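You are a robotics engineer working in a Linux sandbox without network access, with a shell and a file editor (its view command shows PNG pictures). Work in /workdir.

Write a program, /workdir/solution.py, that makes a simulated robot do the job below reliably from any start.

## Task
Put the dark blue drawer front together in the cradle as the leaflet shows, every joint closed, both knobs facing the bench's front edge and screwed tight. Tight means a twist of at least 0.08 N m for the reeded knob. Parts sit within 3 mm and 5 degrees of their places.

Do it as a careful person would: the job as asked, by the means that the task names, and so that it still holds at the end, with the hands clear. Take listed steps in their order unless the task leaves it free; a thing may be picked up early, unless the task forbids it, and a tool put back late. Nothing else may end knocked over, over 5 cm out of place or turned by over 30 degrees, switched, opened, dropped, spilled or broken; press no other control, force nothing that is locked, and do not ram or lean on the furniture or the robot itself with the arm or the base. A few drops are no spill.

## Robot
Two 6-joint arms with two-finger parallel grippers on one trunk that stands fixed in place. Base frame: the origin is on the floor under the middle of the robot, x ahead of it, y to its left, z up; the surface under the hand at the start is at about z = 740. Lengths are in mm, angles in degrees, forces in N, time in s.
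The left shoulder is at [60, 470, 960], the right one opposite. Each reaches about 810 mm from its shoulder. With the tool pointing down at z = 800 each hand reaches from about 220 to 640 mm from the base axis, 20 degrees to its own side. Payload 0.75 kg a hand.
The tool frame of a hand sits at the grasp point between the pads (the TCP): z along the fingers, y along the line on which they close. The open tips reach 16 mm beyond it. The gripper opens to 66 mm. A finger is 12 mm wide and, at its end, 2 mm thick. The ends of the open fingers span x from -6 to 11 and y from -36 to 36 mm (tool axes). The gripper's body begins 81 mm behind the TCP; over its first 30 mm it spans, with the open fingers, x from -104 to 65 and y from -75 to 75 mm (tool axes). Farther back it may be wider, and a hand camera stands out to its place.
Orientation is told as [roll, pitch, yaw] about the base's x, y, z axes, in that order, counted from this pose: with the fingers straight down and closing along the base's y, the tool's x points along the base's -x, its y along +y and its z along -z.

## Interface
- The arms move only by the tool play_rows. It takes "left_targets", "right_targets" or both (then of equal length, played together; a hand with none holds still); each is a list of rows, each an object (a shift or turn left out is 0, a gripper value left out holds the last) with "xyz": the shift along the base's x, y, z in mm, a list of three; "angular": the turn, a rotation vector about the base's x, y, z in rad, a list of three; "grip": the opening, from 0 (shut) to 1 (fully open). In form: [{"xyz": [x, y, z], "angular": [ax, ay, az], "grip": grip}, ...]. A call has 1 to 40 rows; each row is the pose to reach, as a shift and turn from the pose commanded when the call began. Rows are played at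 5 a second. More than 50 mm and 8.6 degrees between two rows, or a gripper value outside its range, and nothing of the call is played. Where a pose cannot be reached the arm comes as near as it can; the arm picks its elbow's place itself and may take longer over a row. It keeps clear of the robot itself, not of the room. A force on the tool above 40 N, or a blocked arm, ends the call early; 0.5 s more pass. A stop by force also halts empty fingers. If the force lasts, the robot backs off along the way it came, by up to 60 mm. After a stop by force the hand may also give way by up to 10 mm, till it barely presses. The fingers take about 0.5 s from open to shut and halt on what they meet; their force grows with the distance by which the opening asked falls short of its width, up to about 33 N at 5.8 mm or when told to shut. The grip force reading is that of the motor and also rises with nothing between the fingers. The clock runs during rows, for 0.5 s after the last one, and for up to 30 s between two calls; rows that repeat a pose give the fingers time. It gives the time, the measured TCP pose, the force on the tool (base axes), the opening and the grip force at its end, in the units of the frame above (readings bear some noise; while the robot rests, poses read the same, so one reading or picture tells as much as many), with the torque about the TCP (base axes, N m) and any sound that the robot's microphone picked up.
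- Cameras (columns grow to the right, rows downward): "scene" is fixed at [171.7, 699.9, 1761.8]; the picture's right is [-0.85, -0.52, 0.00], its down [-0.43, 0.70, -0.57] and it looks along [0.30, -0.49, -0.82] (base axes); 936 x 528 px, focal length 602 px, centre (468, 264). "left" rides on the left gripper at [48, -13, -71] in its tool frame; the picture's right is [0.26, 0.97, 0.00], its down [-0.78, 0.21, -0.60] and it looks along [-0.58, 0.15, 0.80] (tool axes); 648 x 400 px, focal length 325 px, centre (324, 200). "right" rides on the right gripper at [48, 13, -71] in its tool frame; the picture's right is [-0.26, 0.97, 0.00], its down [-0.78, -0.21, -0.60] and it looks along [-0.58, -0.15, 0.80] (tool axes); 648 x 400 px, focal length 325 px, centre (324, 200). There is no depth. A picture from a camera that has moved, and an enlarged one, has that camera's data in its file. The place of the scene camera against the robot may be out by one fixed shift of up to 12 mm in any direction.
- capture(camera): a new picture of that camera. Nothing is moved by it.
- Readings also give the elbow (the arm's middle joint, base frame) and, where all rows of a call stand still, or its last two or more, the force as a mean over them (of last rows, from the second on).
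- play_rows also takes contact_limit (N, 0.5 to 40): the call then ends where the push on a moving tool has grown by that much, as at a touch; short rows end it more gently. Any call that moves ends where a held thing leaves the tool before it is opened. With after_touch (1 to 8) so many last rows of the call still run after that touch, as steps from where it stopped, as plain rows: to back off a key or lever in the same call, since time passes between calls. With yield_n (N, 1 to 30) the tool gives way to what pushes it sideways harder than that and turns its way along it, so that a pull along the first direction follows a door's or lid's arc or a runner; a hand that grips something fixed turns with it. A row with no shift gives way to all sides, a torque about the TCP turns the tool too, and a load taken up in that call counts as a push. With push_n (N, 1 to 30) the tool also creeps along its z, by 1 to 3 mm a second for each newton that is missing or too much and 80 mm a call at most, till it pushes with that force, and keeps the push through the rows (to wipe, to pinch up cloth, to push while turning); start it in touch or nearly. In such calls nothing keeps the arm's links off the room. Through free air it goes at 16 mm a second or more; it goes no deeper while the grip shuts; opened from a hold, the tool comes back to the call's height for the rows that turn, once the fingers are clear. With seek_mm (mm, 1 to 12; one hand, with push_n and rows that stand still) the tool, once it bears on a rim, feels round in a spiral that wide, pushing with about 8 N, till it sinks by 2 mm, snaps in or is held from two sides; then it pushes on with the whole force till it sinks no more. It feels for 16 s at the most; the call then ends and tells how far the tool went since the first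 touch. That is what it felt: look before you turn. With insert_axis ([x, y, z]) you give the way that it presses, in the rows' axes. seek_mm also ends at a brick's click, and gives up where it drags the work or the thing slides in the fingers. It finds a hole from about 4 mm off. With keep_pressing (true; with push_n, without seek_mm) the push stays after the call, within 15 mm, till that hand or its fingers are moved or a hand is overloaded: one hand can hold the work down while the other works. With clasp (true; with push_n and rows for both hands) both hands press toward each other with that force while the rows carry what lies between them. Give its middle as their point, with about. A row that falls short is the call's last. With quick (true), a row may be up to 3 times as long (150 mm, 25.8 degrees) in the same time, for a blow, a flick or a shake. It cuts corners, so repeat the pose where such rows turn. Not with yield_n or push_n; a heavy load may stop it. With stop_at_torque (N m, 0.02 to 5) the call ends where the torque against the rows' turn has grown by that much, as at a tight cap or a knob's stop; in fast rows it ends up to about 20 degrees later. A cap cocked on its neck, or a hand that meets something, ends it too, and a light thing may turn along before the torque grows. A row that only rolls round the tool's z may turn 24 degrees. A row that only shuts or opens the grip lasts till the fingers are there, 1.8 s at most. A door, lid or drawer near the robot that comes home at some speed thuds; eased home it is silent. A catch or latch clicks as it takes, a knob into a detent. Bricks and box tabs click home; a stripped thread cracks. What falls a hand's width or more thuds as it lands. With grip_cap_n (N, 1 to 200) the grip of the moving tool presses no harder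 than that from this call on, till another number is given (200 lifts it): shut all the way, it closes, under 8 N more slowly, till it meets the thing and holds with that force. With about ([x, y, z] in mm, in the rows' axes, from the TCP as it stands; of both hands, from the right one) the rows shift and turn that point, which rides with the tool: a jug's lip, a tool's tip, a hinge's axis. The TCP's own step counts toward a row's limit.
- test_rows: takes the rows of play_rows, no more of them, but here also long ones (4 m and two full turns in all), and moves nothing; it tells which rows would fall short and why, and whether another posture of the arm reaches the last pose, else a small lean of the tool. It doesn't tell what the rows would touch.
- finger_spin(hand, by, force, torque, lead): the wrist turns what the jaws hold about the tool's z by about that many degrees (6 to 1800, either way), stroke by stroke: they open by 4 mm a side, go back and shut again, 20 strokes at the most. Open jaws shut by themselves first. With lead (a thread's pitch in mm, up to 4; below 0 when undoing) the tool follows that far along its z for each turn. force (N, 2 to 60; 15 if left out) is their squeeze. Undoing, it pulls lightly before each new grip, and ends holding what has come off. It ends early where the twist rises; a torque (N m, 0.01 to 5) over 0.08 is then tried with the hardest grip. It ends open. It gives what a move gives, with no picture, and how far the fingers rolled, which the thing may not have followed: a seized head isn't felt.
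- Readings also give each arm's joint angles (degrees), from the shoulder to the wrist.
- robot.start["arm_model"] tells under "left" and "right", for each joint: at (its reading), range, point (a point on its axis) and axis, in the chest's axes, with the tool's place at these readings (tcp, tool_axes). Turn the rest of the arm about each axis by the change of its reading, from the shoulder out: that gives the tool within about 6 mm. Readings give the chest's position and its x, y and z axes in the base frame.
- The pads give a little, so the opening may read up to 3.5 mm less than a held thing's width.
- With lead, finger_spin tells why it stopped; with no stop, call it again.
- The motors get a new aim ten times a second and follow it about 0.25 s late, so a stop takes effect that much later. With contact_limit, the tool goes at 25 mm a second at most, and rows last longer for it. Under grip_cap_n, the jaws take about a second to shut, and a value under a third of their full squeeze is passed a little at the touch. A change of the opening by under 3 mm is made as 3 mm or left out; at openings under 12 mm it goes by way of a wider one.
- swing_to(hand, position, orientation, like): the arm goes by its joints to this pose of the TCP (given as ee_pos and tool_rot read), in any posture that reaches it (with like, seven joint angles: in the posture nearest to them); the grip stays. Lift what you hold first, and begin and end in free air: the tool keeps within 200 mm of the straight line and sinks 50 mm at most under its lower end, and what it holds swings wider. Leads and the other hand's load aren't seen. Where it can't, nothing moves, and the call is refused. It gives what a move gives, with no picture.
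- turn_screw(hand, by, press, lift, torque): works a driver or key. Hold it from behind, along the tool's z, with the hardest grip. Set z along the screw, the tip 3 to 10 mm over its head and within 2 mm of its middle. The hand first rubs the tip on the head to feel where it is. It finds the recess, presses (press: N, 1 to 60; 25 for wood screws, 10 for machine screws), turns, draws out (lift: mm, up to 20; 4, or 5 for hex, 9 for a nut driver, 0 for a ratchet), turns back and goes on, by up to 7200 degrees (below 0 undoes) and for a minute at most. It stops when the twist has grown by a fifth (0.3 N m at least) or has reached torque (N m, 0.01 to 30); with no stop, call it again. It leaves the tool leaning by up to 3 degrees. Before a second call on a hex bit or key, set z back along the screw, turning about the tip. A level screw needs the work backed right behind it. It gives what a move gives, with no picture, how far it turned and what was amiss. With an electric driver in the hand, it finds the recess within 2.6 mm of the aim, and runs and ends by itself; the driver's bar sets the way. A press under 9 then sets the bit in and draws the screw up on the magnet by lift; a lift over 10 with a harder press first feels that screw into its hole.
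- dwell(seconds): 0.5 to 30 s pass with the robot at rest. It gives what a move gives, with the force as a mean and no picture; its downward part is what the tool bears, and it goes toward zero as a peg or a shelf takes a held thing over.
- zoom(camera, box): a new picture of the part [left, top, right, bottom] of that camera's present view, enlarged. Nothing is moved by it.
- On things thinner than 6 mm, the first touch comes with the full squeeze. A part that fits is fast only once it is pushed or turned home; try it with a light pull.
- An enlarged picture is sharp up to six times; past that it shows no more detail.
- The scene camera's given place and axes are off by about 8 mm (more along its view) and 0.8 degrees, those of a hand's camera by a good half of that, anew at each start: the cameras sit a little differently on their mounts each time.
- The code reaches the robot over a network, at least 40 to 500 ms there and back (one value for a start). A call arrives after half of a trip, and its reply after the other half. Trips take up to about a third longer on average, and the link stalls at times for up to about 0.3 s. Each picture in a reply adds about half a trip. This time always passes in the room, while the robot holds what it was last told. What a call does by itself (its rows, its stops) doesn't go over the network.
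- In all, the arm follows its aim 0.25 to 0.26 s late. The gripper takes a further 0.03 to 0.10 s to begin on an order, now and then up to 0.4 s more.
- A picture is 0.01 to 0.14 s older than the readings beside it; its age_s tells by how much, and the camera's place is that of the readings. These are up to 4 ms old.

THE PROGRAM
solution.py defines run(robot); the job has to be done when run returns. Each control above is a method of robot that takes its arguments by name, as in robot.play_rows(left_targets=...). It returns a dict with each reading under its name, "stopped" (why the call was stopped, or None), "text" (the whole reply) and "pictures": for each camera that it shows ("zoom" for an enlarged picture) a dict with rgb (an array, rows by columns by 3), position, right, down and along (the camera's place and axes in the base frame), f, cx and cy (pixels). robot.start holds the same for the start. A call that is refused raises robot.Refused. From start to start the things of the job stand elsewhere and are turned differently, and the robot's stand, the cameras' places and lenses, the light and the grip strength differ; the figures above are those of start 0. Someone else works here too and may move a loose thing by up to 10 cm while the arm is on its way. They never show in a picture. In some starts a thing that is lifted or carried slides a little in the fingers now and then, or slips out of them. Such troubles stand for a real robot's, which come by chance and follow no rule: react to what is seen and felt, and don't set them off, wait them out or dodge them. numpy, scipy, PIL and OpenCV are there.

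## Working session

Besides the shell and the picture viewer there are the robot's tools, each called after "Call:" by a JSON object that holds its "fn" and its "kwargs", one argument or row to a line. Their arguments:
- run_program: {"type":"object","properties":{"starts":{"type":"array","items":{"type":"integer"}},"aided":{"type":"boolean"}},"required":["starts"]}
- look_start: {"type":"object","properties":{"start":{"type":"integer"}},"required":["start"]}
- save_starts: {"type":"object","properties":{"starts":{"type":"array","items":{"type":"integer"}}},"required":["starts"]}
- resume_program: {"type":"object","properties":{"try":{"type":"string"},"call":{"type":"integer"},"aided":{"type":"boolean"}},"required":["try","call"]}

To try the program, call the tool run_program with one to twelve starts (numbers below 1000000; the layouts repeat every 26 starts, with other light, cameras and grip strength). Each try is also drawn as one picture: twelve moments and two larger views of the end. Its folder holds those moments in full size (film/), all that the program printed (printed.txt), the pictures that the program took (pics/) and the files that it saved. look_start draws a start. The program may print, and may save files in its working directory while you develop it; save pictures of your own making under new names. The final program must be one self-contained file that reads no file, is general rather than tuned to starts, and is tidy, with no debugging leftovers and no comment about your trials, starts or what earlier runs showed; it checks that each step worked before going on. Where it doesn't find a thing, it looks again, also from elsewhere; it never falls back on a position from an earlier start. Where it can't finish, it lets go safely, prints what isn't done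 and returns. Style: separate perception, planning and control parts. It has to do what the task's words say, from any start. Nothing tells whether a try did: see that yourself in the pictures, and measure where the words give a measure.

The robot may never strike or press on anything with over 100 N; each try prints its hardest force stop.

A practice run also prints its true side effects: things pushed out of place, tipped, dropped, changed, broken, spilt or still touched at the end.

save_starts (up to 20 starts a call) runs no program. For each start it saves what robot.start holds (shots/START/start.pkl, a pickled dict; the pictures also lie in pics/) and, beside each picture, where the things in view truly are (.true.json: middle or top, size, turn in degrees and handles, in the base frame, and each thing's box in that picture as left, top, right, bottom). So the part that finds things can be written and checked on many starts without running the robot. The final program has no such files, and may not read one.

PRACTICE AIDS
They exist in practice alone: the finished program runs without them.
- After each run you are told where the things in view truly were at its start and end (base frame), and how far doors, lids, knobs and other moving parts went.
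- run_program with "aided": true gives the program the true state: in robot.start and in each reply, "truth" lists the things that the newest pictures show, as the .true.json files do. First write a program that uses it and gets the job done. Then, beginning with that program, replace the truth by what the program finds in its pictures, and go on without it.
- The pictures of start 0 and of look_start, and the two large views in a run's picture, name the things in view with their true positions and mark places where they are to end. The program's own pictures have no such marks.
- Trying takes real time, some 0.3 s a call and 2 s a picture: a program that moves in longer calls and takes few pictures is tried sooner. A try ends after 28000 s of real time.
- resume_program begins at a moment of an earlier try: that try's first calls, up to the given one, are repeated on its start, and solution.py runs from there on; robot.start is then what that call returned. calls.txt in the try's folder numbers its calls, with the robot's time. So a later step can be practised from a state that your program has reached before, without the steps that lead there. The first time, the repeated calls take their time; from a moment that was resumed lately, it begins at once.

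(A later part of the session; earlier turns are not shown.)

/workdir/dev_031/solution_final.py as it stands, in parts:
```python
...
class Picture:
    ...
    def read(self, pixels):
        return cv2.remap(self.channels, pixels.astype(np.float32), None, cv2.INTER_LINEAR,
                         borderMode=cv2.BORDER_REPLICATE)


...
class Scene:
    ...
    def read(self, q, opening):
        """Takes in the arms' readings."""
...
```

```bash
cd /workdir && cat dev/j_skills.py
```

```text
# ======================================================================================
# Control: taking, passing on and fitting parts
# ======================================================================================


class Fitter(Hands):
    """The skills of the job. Each checks its outcome and raises a Setback if that is wrong."""

    PADS = np.array([(0, 0, 12), (0, 0, -12), (0, 12, 0)], float)
    KNOB_CLEAR, LIGHT_GRIP, FIRM_GRIP = 39.0, 8, 14
    STEADYING_PUSH, LEANING_PUSH, LEAN_BACK = 12.0, 1.0, 16.0
    SNUG_TWIST, LASTING_TWIST, TIGHT_TWIST = 0.1, 0.17, 0.27

    def find(self, cameras, thing, focus=None):
        """Measures where a thing is, from the cameras named; those but the first are enlarged to the focus."""
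        self.expect([self.view(camera, focus if k else None) for k, camera in enumerate(cameras)], thing)

    def grasp_of(self, thing):
        return thing.grasp.measured(self.scene.belief.values[thing.name])

    def close_on(self, hand, thing, grasp, cameras):
        """From the end of the grasp's way in: goes in by sight and shuts the fingers."""
        scene = self.scene
        self.find(cameras, thing)
        self.glide(hand, grasp.approach(scene.pose(thing))[1])
        self.find(cameras, thing)
        try:
            tool = grasp.approach(scene.pose(thing))[0]
            self.glide(hand, tool, stride=7)
            self.settle(hand, tool, self.PADS, 1.3, tries=3)
            self.grip(hand, 0)
            if gap(scene.tool(hand), tool)[0] > 7:
                raise Setback(f"the hand doesn't get to the {thing.family}")
            if not grasp.width - 4.2 < scene.opening[hand] < grasp.width + 2.5:
                raise Lost(thing)
        except Setback:
            self.open_and_leave(hand, grasp, scene.pose(thing))
            raise

    def open_and_leave(self, hand, grasp, T):
        self.grip(hand, grasp.opening)
        tools = grasp.approach(T)
        start = self.scene.tool(hand)
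        self.glide(hand, *(shifted(start, tool[:3, 3] - tools[0][:3, 3]) for tool in tools[1:]), stride=8)

    def pick(self, thing, option):
        hand, grasp = option.arm.hand, option.grasp
        self.travel(option.arm, grasp.opening)
        self.close_on(hand, thing, grasp, [hand])
        self.scene.hold(hand, thing, grasp.squared or grasp)
        self.sync()
        self.glide(hand, shifted(self.scene.tool(hand), 45 * EZ), stride=9)
        self.find([hand], thing)

    def pass_on(self, thing, meeting):
        """Hands a part to the other hand."""
        scene, giver, taker, grasp = self.scene, thing.holder, other(thing.holder), meeting.grasp
        self.travel(meeting.arm)
        self.find([giver], thing)
        self.travel(self.arm(taker).reaching(grasp.approach(scene.pose(thing))[2], 6 * DEG), grasp.opening)
        self.close_on(taker, thing, grasp, [taker, giver])
        given, T = self.grasp_of(thing), scene.pose(thing)
        scene.hold(taker, thing, grasp)
        self.open_and_leave(giver, given, T)
        self.find([taker, giver], thing)

    def lay_down(self, thing, option):
        scene, hand = self.scene, thing.holder
        self.travel(self.arm(hand).reaching(shifted(option.pose @ option.grasp.tool, 45 * EZ), 6 * DEG))
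        for height in (8, 0):
            with contextlib.suppress(Lost):
                self.find([hand], thing)
            tool = shifted(option.pose @ self.grasp_of(thing).tool, (height - 1) * EZ)
            self.glide(hand, tool, stride=8, free=height > 0)
        self.ease(hand)
        grasp = self.grasp_of(thing)
        scene.let_go(thing)
        self.open_and_leave(hand, grasp, scene.pose(thing))
        self.find([hand], thing)

    # Fitting a part into its slot

    def aim(self, slot, thing, lift, nudge=0.0, roll=0.0):
        """The tool's pose with the held part so far from home, shifted by the nudge and turned round the way in."""
        poses = self.scene.pose
        socket = slot.upright_socket(poses, poses(self.scene.cradle)) if slot.grooved(lift) else slot.socket(poses)
        return socket @ shifted(slot.raised(lift), nudge) @ pose(rot_x(roll)) @ self.grasp_of(thing).tool

    def offsets(self, slot, thing, nudge=0.0):
        """How far the part's leading points are from home, along the way in and (as vectors) aside; and its turn."""
        T, points = inverse(slot.socket(self.scene.pose)) @ self.scene.pose(thing), slot.leading_points()
        ways = apply(T, points) - apply(slot.offset, points) - nudge
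        lifts = -ways @ slot.way
        return lifts, ways + lifts[:, None] * slot.way, gap(T, slot.offset)[1]

    def joint_points(self, slot, lift):
        """Points that show the part's leading end and what it goes into."""
        base = self.scene.pose(slot.base.thing)
        return np.vstack([apply(base @ slot.raised(lift + more), slot.leading_points()) for more in (0, 10)])

    def watch(self, hand, slot, grasp, anew=False):
        """Puts the free hand's camera where it sees the joint, or sees it from a new side; returns the cameras to use.

        Of a rail, the near end counts most: only an end tells where the rail is along its length.
        """
        arm, base, points = self.arm(hand), self.scene.pose(slot.base.thing), self.joint_points(slot, slot.depth + 6)
        tools = [base @ slot.raised(lift) @ grasp.tool for lift in (0, slot.depth / 2, slot.depth)]
        tools += grasp.approach(base @ slot.offset)[1:]
        tools += [base @ slot.offset @ pose(rot_x(roll)) @ grasp.tool for roll in slot.rolls]
        avoid = [there for tool in tools if (there := arm.reaching(tool, np.pi))]
        if slot.kind is RAIL:
            nearness = SIDE[hand] * points[:, 1]
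            points = np.vstack([points] + 5 * [points[nearness > nearness.max() - 8]])
        if anew:
            across = 1.6 * unit(points.mean(0) - self.scene.belief.pose(self.scene.camera(other(hand)))[:3, 3])
        elif len(slot.guides) == 3:
            across = EX
        else:
            across = unit(points.mean(0) - (tools[2] @ self.scene.belief.values[hand + " camera"])[:3, 3])
        goal = self.viewpoint(other(hand), points, avoid, across=across)
        if not goal:
            self.park(other(hand))
            return [hand, "scene"]
        self.travel(goal, FULL_OPENING)
        return [hand, other(hand)]

    def look_at_joint(self, slot, thing, entry, cameras):
        self.scene.sway(touched=self.offsets(slot, thing)[0].min() < slot.depth + 1)
        self.find(cameras, thing, self.joint_points(slot, entry))

    def line_up(self, slot, thing, entry, nudge, cameras):
        """Brings the part's leading end, by sight, just short of an entry. What a groove guides is left to it."""
        guided = slot.grooved(entry + 3.5)
        loose_ways = [slot.way] + guided * [EX]
        for attempt in range(6):
            points = apply(self.scene.belief.values[thing.name], slot.leading_points())
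            self.settle(thing.holder, self.aim(slot, thing, entry + 3.5, nudge), points, 0.7, loose_ways)
            self.look_at_joint(slot, thing, entry, cameras)
            lifts, aside, angle = self.offsets(slot, thing, nudge)
            miss = np.abs(aside[:, 1]) if guided else np.linalg.norm(aside, axis=1)
            square = angle < (1.5 + 2 * guided + 0.3 * attempt) * DEG
            if square and miss.max() < 0.9 + 0.2 * attempt and lifts.max() < entry + 7:
                return

    def push(self, slot, thing, lift, nudge, force):
        """Moves the part on to so far from home, and presses there with a force."""
        way = self.scene.pose(slot.base.thing)[:3, :3] @ slot.way
        self.press(thing.holder, self.aim(slot, thing, lift, nudge), force * way)
        return self.offsets(slot, thing)[0]

    def step_in(self, slot, thing, entry, nudge):
        """Takes the part gently a little past an entry, and more firmly if it seems to be only just in."""
        lift = self.push(slot, thing, entry - 4.5, nudge, 0).max()
        if lift > entry - 2.5:
            lift = self.push(slot, thing, entry - 4.5, nudge, 3).max()
        if entry - 2.5 < lift < entry - 0.5:
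            self.push(slot, thing, entry - 6, nudge, 6)

    def push_home(self, slot, thing, force):
        """Pushes the part to its stop, harder where it sticks, and presses it there with a force."""
        lift, extra = self.offsets(slot, thing)[0].mean(), 0
        while extra < 15:
            target = max(lift - 16, slot.stop)
            before, lift = lift, self.push(slot, thing, target, 0, extra + force * (target == 0)).mean()
            if lift < slot.stop + 2:
                break
            extra += 5 * (before - lift < 2)

    def draw_back(self, slot, thing, lift):
        """Draws a held part straight back till it is so far from home."""
        way = self.scene.pose(slot.base.thing)[:3, :3] @ slot.way * (self.offsets(slot, thing)[0].min() - lift)
        self.glide(thing.holder, shifted(self.scene.tool(thing.holder), way), stride=8)

    def look_round(self, slot, thing, entry, cameras):
        """Puts less trust in what is known, and looks at a joint from where the cameras are and from a new side."""
        self.scene.relax(0.3)
        self.find(cameras, thing, self.joint_points(slot, entry))
        cameras[:] = self.watch(thing.holder, slot, self.grasp_of(thing), anew=True)
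        self.find(cameras, thing, self.joint_points(slot, entry))

    def enter(self, slot, thing, cameras):
        """Takes a held part as far into its slot as it goes without being turned, and looks after each step."""
        tries, pushes, entry = dict.fromkeys(slot.entries, 0), 0, slot.depth
        while True:
            self.look_at_joint(slot, thing, entry, cameras)
            lift = self.offsets(slot, thing)[0].max()
            entry = max((entry for entry in slot.entries if lift > entry - 1.8), default=0)
            thing.identified |= entry < slot.depth
            if pushes and lift < slot.stop + 2 + 0.6 * pushes:
                return
            if pushes == 3 or entry and tries[entry] == len(slot.nudges(entry)):
                raise Setback(f"the {slot.title} won't go in")
            if entry:
                if tries[entry] == 2:
                    self.look_round(slot, thing, entry, cameras)
                nudge = slot.nudges(entry)[tries[entry]]
                tries[entry] += 1
                self.line_up(slot, thing, entry, nudge, cameras)
                self.step_in(slot, thing, entry, nudge)
            else:
                pushes += 1
                self.push_home(slot, thing, 5 * pushes)

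    def stand_up(self, slot, thing, cameras):
        """Brings a rail that is home and still held, and the front with it, to where it belongs in the cradle."""
        scene, hand = self.scene, thing.holder
        self.ease(hand)
        for attempt in range(3):
            home = slot.nominal(scene.pose(scene.cradle))
            if abs(apply(inverse(home), scene.pose(thing)[:3, 3])[0]) < 1 + 0.4 * attempt:
                break
            self.settle(hand, home @ self.grasp_of(thing).tool, self.PADS, 0.6, [EZ])
            scene.sway()
            self.find(cameras, thing)

    def fit(self, slot, thing, cameras):
        """Brings a part that is held before or in its slot home, and lets go of it.

        If that fails it is drawn back, but for a knob that is well on its stud and may have caught the thread.
        """
        scene, hand = self.scene, thing.holder
        try:
            self.enter(slot, thing, cameras)
            if slot.kind is KNOB:
                tools = [self.aim(slot, thing, slot.stop, roll=roll) for roll in slot.rolls]
                self.glide(hand, *tools, stride=25, free=False)
            elif slot.kind is RAIL:
                self.stand_up(slot, thing, cameras)
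        except Setback:
            inside = self.offsets(slot, thing)[0].mean() < min(slot.entries) - 4
            if self.grips(hand) and not (inside and slot.kind is KNOB):
                self.draw_back(slot, thing, slot.depth + 14)
                raise
            if not inside:
                raise
        grasp, T, base = self.grasp_of(thing), scene.pose(thing), slot.base.thing
        scene.seat(thing, base, inverse(scene.pose(base)) @ slot.socket(scene.pose) @ slot.raised(slot.stop))
        slot.thing = thing
        self.ease(hand)
        self.open_and_leave(hand, grasp, T)
        scene.sway(touched=False)
        self.find(cameras, thing)
        if slot.kind is not KNOB:
            self.check_home(slot)

    def check_home(self, slot):
        lifts, aside, angle = self.offsets(slot, slot.thing)
        if lifts.mean() > 2.5 or lifts.max() > 4 or np.linalg.norm(aside, axis=1).max() > 8 or angle > 6 * DEG:
            raise Setback(f"the {slot.title} isn't home")
        play = spread((0.3, 1.5, 0.7), (2.5, 0.6, 0.5))
        self.scene.belief.observe(slot.thing.frame, slot.base.thing.frame, slot.offset, play)
        slot.fast = True

    def insert(self, slot, thing, put):
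        """Takes a held part to its slot and puts it in."""
        hand = thing.holder
        self.scene.turn(thing, inverse(put.turn))
        self.travel(put.arm)
        self.find([hand], thing)
        self.glide(hand, self.aim(slot, thing, slot.depth + 12))
        self.fit(slot, thing, self.watch(hand, slot, self.grasp_of(thing)))

    def reseat(self, slot):
        """Takes hold of a part that doesn't sit right in its slot, and brings it home."""
        thing = slot.thing
        option = Planner(self.space(), thing, slot).regrasp()
        if not option:
            raise Setback(f"the {slot.title} is out of reach")
        hand = option.arm.hand
        self.travel(option.arm, option.grasp.opening)
        cameras = self.watch(hand, slot, option.grasp)
        self.close_on(hand, thing, option.grasp, cameras)
        self.scene.hold(hand, thing, option.grasp)
        slot.thing = None
        self.sync()
        self.fit(slot, thing, cameras)

    # Screwing a knob tight

    def centre_on(self, hand, slot):
        """Measures a knob on its stud and puts the open fingers round it; returns how far it is from home."""
        scene, knob = self.scene, slot.thing
        self.grip(hand, self.KNOB_CLEAR)
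        scene.sway()
        scene.belief.loosen(knob.name, spread((0, 0.7, 0.7), (1, 0.3, 0.3)))
        self.find([hand], knob)
        axes = axes_from(scene.pose(slot.base.thing)[:3, 0], scene.tool(hand)[:3, 1])
        self.settle(hand, pose(axes, apply(scene.pose(knob), -KNOB_GRIP * EX)), self.PADS, 0.9)
        return self.offsets(slot, knob)[0].mean()

    def twist(self, hand, moves, squeeze):
        """Rolls and grips as told, and returns the twist at the end. After a stop, the front is held down anew."""
        stopped = self.arms.twist(hand, moves, squeeze)
        torque = self.arms.torque(hand)
        self.sync()
        if stopped and self.steadying:
            self.press(self.steadying, self.scene.tool(self.steadying), -self.STEADYING_PUSH * EZ)
        return torque

    def run_down(self, hand, start, end, strokes):
        """Turns a knob by light strokes while the hand stays centred; returns their number, and if it got stiff."""
        centre = self.scene.tool(hand)[:3, 3]
        for count in range(1, strokes + 1):
            torque = self.twist(hand, [(self.KNOB_CLEAR, start), (0, end)], self.LIGHT_GRIP)
            stiff = torque > self.SNUG_TWIST or self.scene.opening[hand] < 20
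            if stiff or np.linalg.norm(self.scene.tool(hand)[:3, 3] - centre) > 2.5:
                break
        return count, stiff

    def feel_home(self, hand, start, end):
        """Turns a knob by one stroke in short pieces; True as soon as it gets stiff."""
        self.twist(hand, [(self.KNOB_CLEAR, start), (0, start)], self.FIRM_GRIP)
        for angle in np.linspace(start, end, int(abs(end - start) / (22 * DEG)) + 2)[1:]:
            before = self.scene.tool(hand)[:3, 3]
            torque = self.twist(hand, [(0, angle)], self.FIRM_GRIP)
            jump = np.linalg.norm(self.scene.tool(hand)[:3, 3] - before)
            if torque > self.SNUG_TWIST + 0.02 or jump > 1.8 or self.scene.opening[hand] < KNOB_WIDTH - 4:
                return True
        return False

    def pull_tight(self, hand, start):
        """Turns a knob on by small steps with the hardest grip; True once it bears a twist that shows it tight."""
        torques = []
        self.twist(hand, [(self.KNOB_CLEAR, start)], HARDEST_GRIP)
        for angle in np.arange(1, 10) * 1.1 * DEG:
            torques.append(self.twist(hand, [(0, start + SIDE[hand] * angle)], HARDEST_GRIP))
            if self.scene.opening[hand] < KNOB_WIDTH - 6 or len(torques) > 3 and max(torques[-2:]) < self.SNUG_TWIST:
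                return False
            if len(torques) > 1 and torques[-2] > self.SNUG_TWIST and torques[-1] > self.TIGHT_TWIST:
                return True
        return np.mean(torques[-5:]) > self.LASTING_TWIST

    def screw(self, hand, slot):
        """Screws the knob at hand down its stud and tight. The longer it is stiff, the less its look counts."""
        strokes, stiffness, lift = 0, 0, self.centre_on(hand, slot)
        start, end = self.space().stroke(self.arm(hand))
        lead = PITCH * max(abs(end - start) / (2 * np.pi), 0.1)
        while strokes * lead < 3 * THREAD:
            if lift < (1.5 + stiffness if stiffness else 0.7) and self.pull_tight(hand, start):
                slot.fast = True
                return
            if lift > THREAD - 0.3:
                self.grip(hand, 0)
                self.glide(hand, self.scene.tool(hand) @ pose(None, min(lift - THREAD + 2, 3) * EZ), free=False)
            free = min(int((lift - 1.5) / lead), 5)
            count, stiff = self.run_down(hand, start, end, free) if free > 0 else (1, self.feel_home(hand, start, end))
            strokes, stiffness, lift = strokes + count, stiff * (stiffness + 1), self.centre_on(hand, slot)
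        raise Setback(f"the {slot.title} doesn't get tight")

    def steady(self, option, rail, cameras):
        """Takes hold of the top rail, stands the front upright and holds it down."""
        scene, hand = self.scene, option.arm.hand
        self.travel(option.arm, option.grasp.opening)
        scene.sway()
        self.close_on(hand, rail.thing, option.grasp, cameras)
        self.steadying = hand
        target = tool = rail.nominal(scene.pose(scene.cradle)) @ option.grasp.tool
        self.settle(hand, tool, self.PADS, 0.8, [EZ])
        for _ in range(3):
            self.press(hand, target, -self.STEADYING_PUSH * EZ)
            miss = (scene.tool(hand) - tool)[:3, 3] * (1, 1, 0)
            if np.linalg.norm(miss) < 1.2:
                break
            target = shifted(target, -miss)
        scene.sway()

    def release(self, option, rail):
        """Takes the steadying hand off the top rail, and leaves the front upright.

        One finger leans the front back, so that its foot slides up to the front cheeks, and lets it down gently.
        """
        hand, grasp, home = option.arm.hand, option.grasp, rail.nominal(self.scene.pose(self.scene.cradle))
        self.steadying = None
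        try:
            self.ease(hand)
            self.grip(hand, grasp.opening)
            self.press(hand, shifted(home @ grasp.tool, self.LEAN_BACK * EX), self.LEANING_PUSH * EX, stride=3)
            self.glide(hand, home @ grasp.tool, stride=2)
        finally:
            self.grip(hand, grasp.opening)
            self.glide(hand, *grasp.approach(home)[1:], stride=8)
        self.scene.sway()

    def straighten(self, rail):
        """Stands the front upright by the middle of its top rail."""
        holder = cheapest(rail_hold(self.space(), rail.thing, hand, self.room.middle) for hand in SIDE)
        if not holder:
            raise Setback(f"the {rail.title} is out of reach")
        try:
            self.steady(holder, rail, [holder.arm.hand, other(holder.arm.hand)])
        finally:
            if self.steadying:
                self.release(holder, rail)

    def tighten(self, slot, rail):
        """Screws a knob tight that sits on its stud, while the other hand steadies the front if it can."""
        scene, knob = self.scene, slot.thing
        turner, holder = screwing(self.space(), slot, rail.thing, scene.pose(scene.cradle))
        if not turner:
            raise Setback(f"the {slot.title} is out of reach")
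        hand = turner.arm.hand
        self.travel(turner.arm, self.KNOB_CLEAR)
        try:
            if holder:
                self.steady(holder, rail, [other(hand), hand])
                if np.abs(self.arm(hand).q - turner.arm.q).max() > 5 * DEG:
                    self.travel(turner.arm, self.KNOB_CLEAR)
            self.find([hand], knob)
            self.glide(hand, turner.grasp.approach(scene.pose(slot.base.thing) @ slot.raised(THREAD))[1])
            try:
                self.screw(hand, slot)
            finally:
                T = scene.pose(knob)
                self.open_and_leave(hand, turner.grasp.measured(inverse(scene.tool(hand)) @ T), T)
        finally:
            if self.steadying:
                self.release(holder, rail)
```

```bash
cd /workdir && cat dev/k_job.py dev/i_hands.py
```

```text
# ======================================================================================
# Control: the job
# ======================================================================================


class Job(Fitter):
    """Follows the leaflet's steps."""

    PIECES_OF_WORK, SETBACKS, CORRECTIONS = 70, 16, 3

    def __init__(self, robot):
        super().__init__(robot)
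        self.steps = assembly()
        self.slots, self.top = [slot for step in self.steps[1:] for slot in step], self.steps[-2][0]
        self.failures = self.reseatings = self.straightenings = 0
        self.stale, self.faults, self.moved = False, [], set()
        for hand in SIDE:
            self.scene.place_camera(hand, self.scene.view(hand, robot.start["pictures"][hand]))

    def take_stock(self):
        """Finds every thing's place, and which way round it lies."""
        if self.stale or self.scene.missing():
            self.stale = False
            self.survey()
        self.identify()

    def strike_out(self):
        """Opens the slots again whose parts are gone from them."""
        self.steps[0][0].thing = self.scene.cradle
        for slot in self.slots:
            if slot.thing not in self.scene.things:
                slot.thing, slot.fast = None, False

    def move_aside(self, thing, slot=None):
        """Lays a held part down where it can be taken for a slot, or else where it is out of the way."""
        space, cradle = self.space(), self.scene.pose(self.scene.cradle)
        if not slot:
            space = built(space, [slot for slot in self.slots if slot.kind is not KNOB], cradle)
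        option = Planner(space, thing, slot).resting_place(thing.holder, self.grasp_of(thing), self.is_bare)
        if not option:
            raise Setback(f"there is no room to lay the {thing.family} down")
        self.moved.add(thing)
        self.lay_down(thing, option)

    def clear_away(self, things):
        """Moves the first of some loose parts that can be taken out of the way; False if none can."""
        for thing in things:
            option = Planner(self.space(), thing).best_pick()
            if option:
                self.pick(thing, option)
                self.move_aside(thing)
                return True
        return False

    def fill(self, slots):
        """Fills one of some slots, unless a part first has to be moved away that they would shut in."""
        scene, space, kind = self.scene, self.space(), slots[0].kind
        trapped = [thing for thing in scene.loose()
                   if thing not in self.moved and shut_in(space, thing, slots, scene.pose(scene.cradle))]
        parts = [thing for thing in trapped if thing.kind is kind][:1]
        stuck = [thing for thing in trapped if thing not in parts]
        if self.clear_away(stuck):
            return
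        parts = parts or [thing for thing in scene.loose() if thing.kind is kind]
        options = [Option(option.cost, option.arm, option.grasp, slot=slot, thing=thing)
                   for slot, thing in itertools.product(slots, parts)
                   if (option := Planner(space, thing, slot).best_pick())]
        choice = cheapest(options)
        if stuck or not choice:
            if self.clear_away(part for thing in stuck or parts for part in obstacles(space, thing)):
                return
        if not choice:
            self.room.widen()
            raise Setback(f"no part for the {slots[0].title} can be taken")
        self.pick(choice.thing, choice)
        self.deliver(choice.thing, sorted(slots, key=lambda slot: slot is not choice.slot))

    def deliver(self, thing, slots):
        """Puts a held part into one of some slots, if need be by the other hand, or else lays it down."""
        slots = [slot for slot in slots if slot.kind is thing.kind and not slot.thing]
        for _ in range(2):
            planners = [Planner(self.space(), thing, slot) for slot in slots]
            for planner in planners:
                put = planner.put(thing.holder, self.grasp_of(thing), STRETCH)
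                if put:
                    return self.insert(planner.slot, thing, put)
            meetings = (planner.handover(self.arm(thing.holder), self.grasp_of(thing)) for planner in planners)
            meeting = next(filter(None, meetings), None)
            if not meeting:
                break
            self.pass_on(thing, meeting)
        self.move_aside(thing, *slots[:1])

    def next_slots(self):
        """The slots of the first step that aren't done."""
        return next(filter(None, ([slot for slot in step if not slot.fast] for step in self.steps[1:])), [])

    def inspect(self):
        """Looks at the front from both ends; returns the slots that gape, those out of place, and its lean in mm."""
        scene, slots = self.scene, [slot for slot in self.slots if slot.thing]
        cradle = scene.pose(scene.cradle)
        for hand, s in SIDE.items():
            points = apply(cradle, list(itertools.product([-12], (-60 * s, -180 * s), (35, 120, 200))))
            goal = self.viewpoint(hand, points, facing=unit((-1, -1.2 * s, 0.7)), nearest=220)
            self.travel(goal, FULL_OPENING) if goal else self.park(hand)
        for slot in slots:
            scene.belief.loosen(slot.thing.name, spread(0.4, 0.6))
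        scene.sway()
        self.expect([self.view(hand) for hand in SIDE], self.top.thing)
        cradle, gaping, astray = scene.pose(scene.cradle), [], []
        for slot in slots:
            distance, angle = gap(scene.pose(slot.thing), slot.nominal(cradle))
            if slot.kind is RAIL and self.offsets(slot, slot.thing)[0].max() > 2.2:
                gaping.append(slot)
            if distance > (3 if slot.kind is RAIL else 4) or angle > 5 * DEG:
                astray.append(slot)
        return gaping, astray, abs(apply(inverse(cradle), scene.pose(self.top.thing)[:3, 3])[0])

    def check_front(self):
        """Inspects the front, and corrects what can be corrected; it is then inspected again."""
        gaping, astray, lean = self.inspect()
        if gaping and self.reseatings < self.CORRECTIONS:
            self.reseatings += 1
            self.top.fast = False
        elif (astray or lean > 2) and not self.next_slots() and self.straightenings < self.CORRECTIONS:
            self.straightenings += 1
            self.straighten(self.top)
        else:
            self.faults = gaping + astray

    def advance(self):
        """Does the next piece of work; returns whether there is none left."""
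        self.strike_out()
        for hand in SIDE:
            if self.scene.held(hand):
                self.deliver(self.scene.held(hand), self.next_slots() if self.failures < 3 else [])
                return False
        slots = self.next_slots()
        slack = next((slot for slot in slots if slot.thing), None)
        if self.stale or self.scene.missing() or self.scene.identify():
            self.take_stock()
        elif self.faults is None and self.top.fast:
            self.check_front()
        elif slack and slack.kind is KNOB:
            self.faults = None
            self.tighten(slack, self.top)
        elif slack:
            self.reseat(slack)
        elif slots:
            self.fill(slots)
        else:
            return True
        return False

    def recover(self, trouble):
        """Forgets what has turned out to be wrong; after two failures in a row, all is looked over again."""
        print(f"Setback: {trouble}")
        self.failures += 1
        self.stale = self.failures > 1
        for hand in filter(self.scene.held, SIDE):
            self.grip(hand, 0)
            if not self.grips(hand):
                self.scene.remove(self.scene.held(hand))
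        if isinstance(trouble, Lost) and trouble.thing in self.scene.loose():
            self.scene.remove(trouble.thing)
        self.sync()

    def attempt(self, work):
        """Does some work and returns its result, or None after a setback."""
        try:
            return work()
        except (Setback, self.robot.Refused, np.linalg.LinAlgError) as trouble:
            self.recover(trouble)
            return None

    def carry_out(self):
        setbacks = 0
        for _ in range(self.PIECES_OF_WORK):
            finished = self.attempt(self.advance)
            if finished is None:
                setbacks += 1
            else:
                self.failures = 0
            if finished or setbacks == self.SETBACKS:
                break
        for thing in filter(None, map(self.scene.held, SIDE)):
            self.attempt(lambda: self.move_aside(thing))
        for hand in 2 * list(SIDE):
            self.attempt(lambda: self.park(hand))

    def report(self):
        undone = [slot.title for slot in self.slots if not slot.fast or slot in (self.faults or [])]
        if undone:
            return "Not done: " + ", ".join(undone)
        return "The drawer front is done." if self.faults is not None else "Not done: the last check"


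def run(robot):
    job = Job(robot)
    job.carry_out()
    print(job.report())


# ======================================================================================
# Control: moving and looking
# ======================================================================================


class Setback(Exception):
    """Something didn't go as planned."""


class Lost(Setback):
    """A part isn't where it was taken to be."""

    def __init__(self, thing):
        super().__init__(f"the {thing.family} isn't where it should be")
        self.thing = thing


class Hands:
    """Moves the arms through the scene and keeps the scene up to date."""

    def __init__(self, robot):
        self.robot, self.arms, self.scene = robot, Arms(robot), Scene(robot.start)
        self.lenses = {camera: Picture(raw) for camera, raw in robot.start["pictures"].items()}
        self.leaflet = self.bare = self.steadying = None
        self.room = Room(np.mean([tool_reading(robot.start, hand)[1, 3] for hand in SIDE]))
        self.sync()

    def sync(self):
        self.scene.read(self.arms.q, self.arms.opening)
        for hand, drive in self.arms.drives.items():
            drive.load = self.scene.load(hand)

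    def arm(self, hand):
        """The arm as it truly stands."""
        scene, thing = self.scene, self.scene.held(hand)
        tool, values = scene.tools[hand], scene.belief.values
        cargo = (thing.kind, values[thing.name]) if thing else ()
        return Arm(hand, tool.q + tool.slack(values, tool.torques), values[hand][10:], scene.opening[hand], *cargo)

    def space(self):
        things = {thing: self.scene.pose(thing) for thing in self.scene.things if not thing.holder}
        for thing in self.scene.loose():
            sunk = BENCH_Z - apply(things[thing], thing.kind.shape.points)[:, 2].min()
            things[thing] = shifted(things[thing], max(sunk, 0) * EZ)
        return Workspace(things, [self.arm(hand) for hand in SIDE], self.room)

    def grips(self, hand):
        """Whether the fingers' opening bears out that the hand holds something."""
        thing = self.scene.held(hand)
        return bool(thing) and self.scene.opening[hand] > max(thing.grasp.width - 5, 1.2)

    # Moves

    def follow(self, paths, opening=None, **options):
        """Plays paths of joint readings. A stop is a setback, unless the arm only falls a little short of the end."""
        stopped = self.arms.follow(paths, dict.fromkeys(paths, opening), **options)
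        self.sync()
        for hand in paths:
            if self.scene.held(hand) and not self.grips(hand):
                raise Lost(self.scene.held(hand))
        left = max(np.abs(path[-1] - self.arms.q[hand]).max() for hand, path in paths.items())
        if stopped and not (stopped == Arms.SHORT and left < 5 * DEG):
            raise Setback(f"the arm was stopped: {stopped}")

    def travel(self, goal, opening=None):
        """Takes an arm through free air to a posture, with the other one out of its way."""
        if not goal:
            raise Setback("a pose is out of reach")
        hand = goal.hand
        busy = self.scene.held(other(hand)) or self.steadying == other(hand)
        for margin in [AT_WORK + 3] if busy else [IN_TRANSIT, AT_WORK]:
            arm, space = self.arm(hand), self.space()
            arm = arm.holding(max(arm.opening, opening or 0), arm.kind, arm.hold)
            spare = np.minimum(space.with_arms().clearance(arm.at(goal.q)), margin)
            route = (space.clearance(arm.at(goal.q)) >= spare).all() and space.route(arm, goal.q)
            if route:
                slack = arm.q - self.arms.q[hand]
                path = [q - slack for q in joint_path(arm.q, route, 38 if arm.kind else 50)]
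                return self.follow({hand: path}, opening)
            if margin is IN_TRANSIT:
                self.park(other(hand))
        raise Setback(f"there is no way for the {hand} arm")

    def park(self, hand):
        arm = self.arm(hand)
        goal = arm.reaching(pose(TOOL_DOWN, (300, shoulder(hand)[1], 1030)))
        if np.abs(goal.q - arm.q).max() < 3 * DEG:
            return
        route = self.space().route(arm, goal.q)
        if not route:
            raise Setback(f"the {hand} arm can't get clear")
        self.follow({hand: [q - arm.q + self.arms.q[hand] for q in joint_path(arm.q, route, 50)]})

    def line(self, hand, tools, stride):
        """Joint readings along straight lines through some tool poses."""
        path, start = [], self.scene.tool(hand)
        for end in tools:
            distance, angle = gap(start, end)
            count = int(max(distance, 200 * angle) / stride) + 1
            path += [self.scene.readings_for(hand, blend(start, end, k / count)) for k in range(1, count + 1)]
            start = end
        if any(q is None for q in path) or np.abs(np.diff([self.arms.q[hand]] + path, axis=0)).max() > 30 * DEG:
            raise Setback(f"the {hand} arm can't reach")
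        return path

    def glide(self, hand, *tools, stride=12, **options):
        self.follow({hand: self.line(hand, tools, stride)}, **options)

    def settle(self, hand, tool, points, tolerance, ways=(), tries=5):
        """Brings some points (in tool axes) to within a tolerance of a tool pose; along `ways`, thrice that."""
        weights = np.eye(3) - sum(np.outer(way, way) for way in ways) * 2 / 3
        for attempt in range(tries):
            miss = np.linalg.norm((apply(self.scene.tool(hand), points) - apply(tool, points)) @ weights, axis=1).max()
            if miss < tolerance * (1 + 0.2 * attempt):
                return
            self.glide(hand, tool)

    def press(self, hand, tool, force, stride=6):
        """Goes toward a pose in touch with something, and presses there with a force."""
        path = self.line(hand, [tool], stride)
        lead = self.arms.drives[hand].lead(path[-1], force, tool[:3, 3])
        self.follow({hand: path + [path[-1] + lead]}, free=False)

    def ease(self, hand):
        """Takes the push off the arm where it stands."""
        self.arms.drives[hand].q = self.arms.q[hand]
        self.follow({hand: [self.arms.q[hand]]}, free=False)

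    def grip(self, hand, opening):
        """Opens or shuts the fingers. A stop by force halts them, so they are then told once more."""
        for _ in range(2):
            if not self.arms.play({hand: [self.arms.drives[hand].aim] * 2}, {hand: opening}, grip_cap_n=HARDEST_GRIP):
                break
        self.sync()

    # Looks

    def view(self, camera, focus=None, lasting=False):
        """A new view; it is enlarged to the points in focus if they are small in it."""
        if focus is not None:
            lens = self.lenses[camera]
            pixels, depth = lens.pixels(self.scene.belief.pose(self.scene.camera(camera)), focus)
            size = lens.size * max((np.ptp(pixels, axis=0) + 90 * lens.f / abs(depth.mean())) / lens.size).clip(0.2, 1)
            corner = np.clip((pixels.min(0) + pixels.max(0) - size) / 2, 0, lens.size - size)
            if size[0] < 0.75 * lens.size[0]:
                raw = self.robot.zoom(camera=camera, box=np.r_[corner, corner + size].astype(int).tolist())
                return self.scene.view(camera, raw["pictures"]["zoom"], True, lasting)
        return self.scene.view(camera, self.robot.capture(camera=camera)["pictures"][camera], False, lasting)

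    def expect(self, views, thing):
        """Takes in some views, which must show a thing about where it is taken to be."""
        before = self.scene.pose(thing)
        if self.scene.track(views, [thing]):
            raise Lost(thing)
        if gap(before, self.scene.pose(thing))[1] > (65 if thing.holder or thing.placed else 25) * DEG:
            raise Setback(f"the {thing.family} is turned otherwise than it seemed to be")

    def hidden_share(self, arm, eye, points):
        """The share of some points that a camera on this arm, in another posture, wouldn't see."""
        scene = self.scene
        tools = {**scene.tools, arm.hand: ToolFrame(arm.hand, arm.hand + " play",
                                                    arm.q - self.arm(arm.hand).q + self.arms.q[arm.hand], 0)}
        placed = [(scene.belief.pose(frame), shape) for frame, shape in scene.bodies() + scene.robot_bodies(tools)]
        depth = first_hits(eye, points - eye, placed)[0]
        camera = arm.tool @ scene.belief.values[arm.hand + " camera"]
        lens = self.lenses[arm.hand]
        pixels, ahead = lens.pixels(camera, points)
        return np.mean((depth < 1 - 6 / np.linalg.norm(points - eye, axis=1)) | ~lens.shows(pixels, 10) | (ahead < 0))

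    def viewpoint(self, hand, points, avoid=(), **wishes):
        space, mount = self.space(), self.scene.belief.values[hand + " camera"]
        return viewpoint(space.with_arms(*space.arms, *avoid), self.arm(hand), mount, points,
                         lambda arm, eye: self.hidden_share(arm, eye, points), **wishes)

    def lookout(self, hand, x, y, turn):
        """The arm over a spot of its half of the bench, or as near to that as it comes from its own side."""
        axes = rot_z(turn * SIDE[hand]) @ rot_y(12 * DEG) @ TOOL_DOWN
        tools = (pose(axes, (x, self.room.middle - SIDE[hand] * (y + more), 1030)) for more in range(0, 150, 25))
        return next(filter(None, map(self.arm(hand).reaching, tools)), None)

    def survey(self):
        """Looks over the whole bench with all three cameras, till everything is found."""
        scene, views = self.scene, []
        for attempt, stops in enumerate((((330, 470), (330, 300), (330, 150)), ((280, 220), (400, 400)),
                                         ((420, 170), (280, 520)))):
            for x, y in stops:
                goals = {hand: goal for hand in SIDE if (goal := self.lookout(hand, x, y, 0.3 * attempt))}
                if scene.things:
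                    for goal in goals.values():
                        self.travel(goal, None if scene.held(goal.hand) else FULL_OPENING)
                else:
                    self.follow({hand: joint_path(self.arms.q[hand], [goal.q], 50) for hand, goal in goals.items()})
                views += [self.view(camera, lasting=True) for camera in ["scene"] * (y != 300) + list(SIDE)]
            tied = scene.survey(views)
            if not scene.missing():
                break
            if len(tied) < len(views) / 2:
                scene.start_over()
        for view, thing in itertools.product(tied, scene.loose("rail") + scene.loose("upright")):
            if not thing.identified:
                scene.read_grooves(view, thing)
        bench = scene.bench_map(tied)
        self.bare = bench.bare(apply(scene.pose(t), t.kind.probes) for t in scene.loose() if t.kind is not PANEL)
        scene.forget_views()
        if scene.missing():
            raise Setback("not found: " + ", ".join(scene.missing()))
        if self.leaflet is None:
            self.leaflet = bench.leaflet()
            used = np.vstack([apply(scene.pose(thing), thing.kind.probes) for thing in scene.things])
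            self.room = Room(scene.pose(scene.cradle)[1, 3], self.leaflet, used)

    def is_bare(self, points):
        """Whether the bench under some points was seen to be empty."""
        cells = BenchMap.cells(points)
        return bool((cells >= 0).all() and (cells < self.bare.shape).all() and self.bare[cells[:, 0], cells[:, 1]].all()
                    and points[:, 0].min() > BENCH_FRONT + 5)

    def identify(self):
        """Looks at the narrow faces of rails and uprights till it is known which is which and where the grooves are."""
        scene, tried = self.scene, []
        while unseen := scene.identify():
            def order(face):
                return tried.count(face), (scene.pose(face[0])[:3, :3] @ scene.narrow_face(*face)[0]) @ (1, 0, -2)

            thing, side = face = min(unseen, key=order)
            if tried.count(face) > 1:
                raise Setback(f"the groove of the {thing.family} can't be made out")
            tried.append(face)
            T, (normal, points) = scene.pose(thing), scene.narrow_face(thing, side)
            normal, points = T[:3, :3] @ normal, apply(T, points[::16, 3:12:2].reshape(-1, 3))
            hands = sorted((hand for hand in SIDE if not scene.held(hand)), key=lambda hand: SIDE[hand] * T[1, 3])
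            goals = (self.viewpoint(hand, points, facing=unit(normal + 0.5 * EZ),
                                    suits=lambda way: abs(way @ T[:3, 0]) < 1.45 * way @ normal) for hand in hands)
            goal = next(filter(None, goals), None)
            if goal:
                self.travel(goal, FULL_OPENING)
                view = self.view(goal.hand)
                self.expect([view], thing)
                for part in scene.loose("rail") + scene.loose("upright"):
                    if not part.identified:
                        scene.read_grooves(view, part)
```

```bash
cd /workdir && cp -r dev dev_033 && ./b.sh dev/[a-k]_*.py && python3 exp/names.py && cp solution.py dev_033/solution_final.py && awk 'length>120' solution.py | wc -l && ./b.sh dev/[a-z]_*.py && python3 -c "import ast;ast.parse(open('solution.py').read())" && cat dev/z_run.py
```

```text
used once: ['OPENBLAS_NUM_THREADS', 'BORDER_CONSTANT', 'BORDER_REPLICATE']
no such method: []
long lines 0 lines 3287
0
def run(robot):
    import traceback
    robot,job=restore(robot)
    try:
        job=upgrade(job or Job(robot)); job.SETBACKS=7; job.PIECES_OF_WORK=36
        job.carry_out(); say("END",job.report()); print(job.report())
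    except Exception:
        say("CRASH",traceback.format_exc()[-900:]); print(traceback.format_exc().strip().split("\n")[-1]); checkpoint(job)
```

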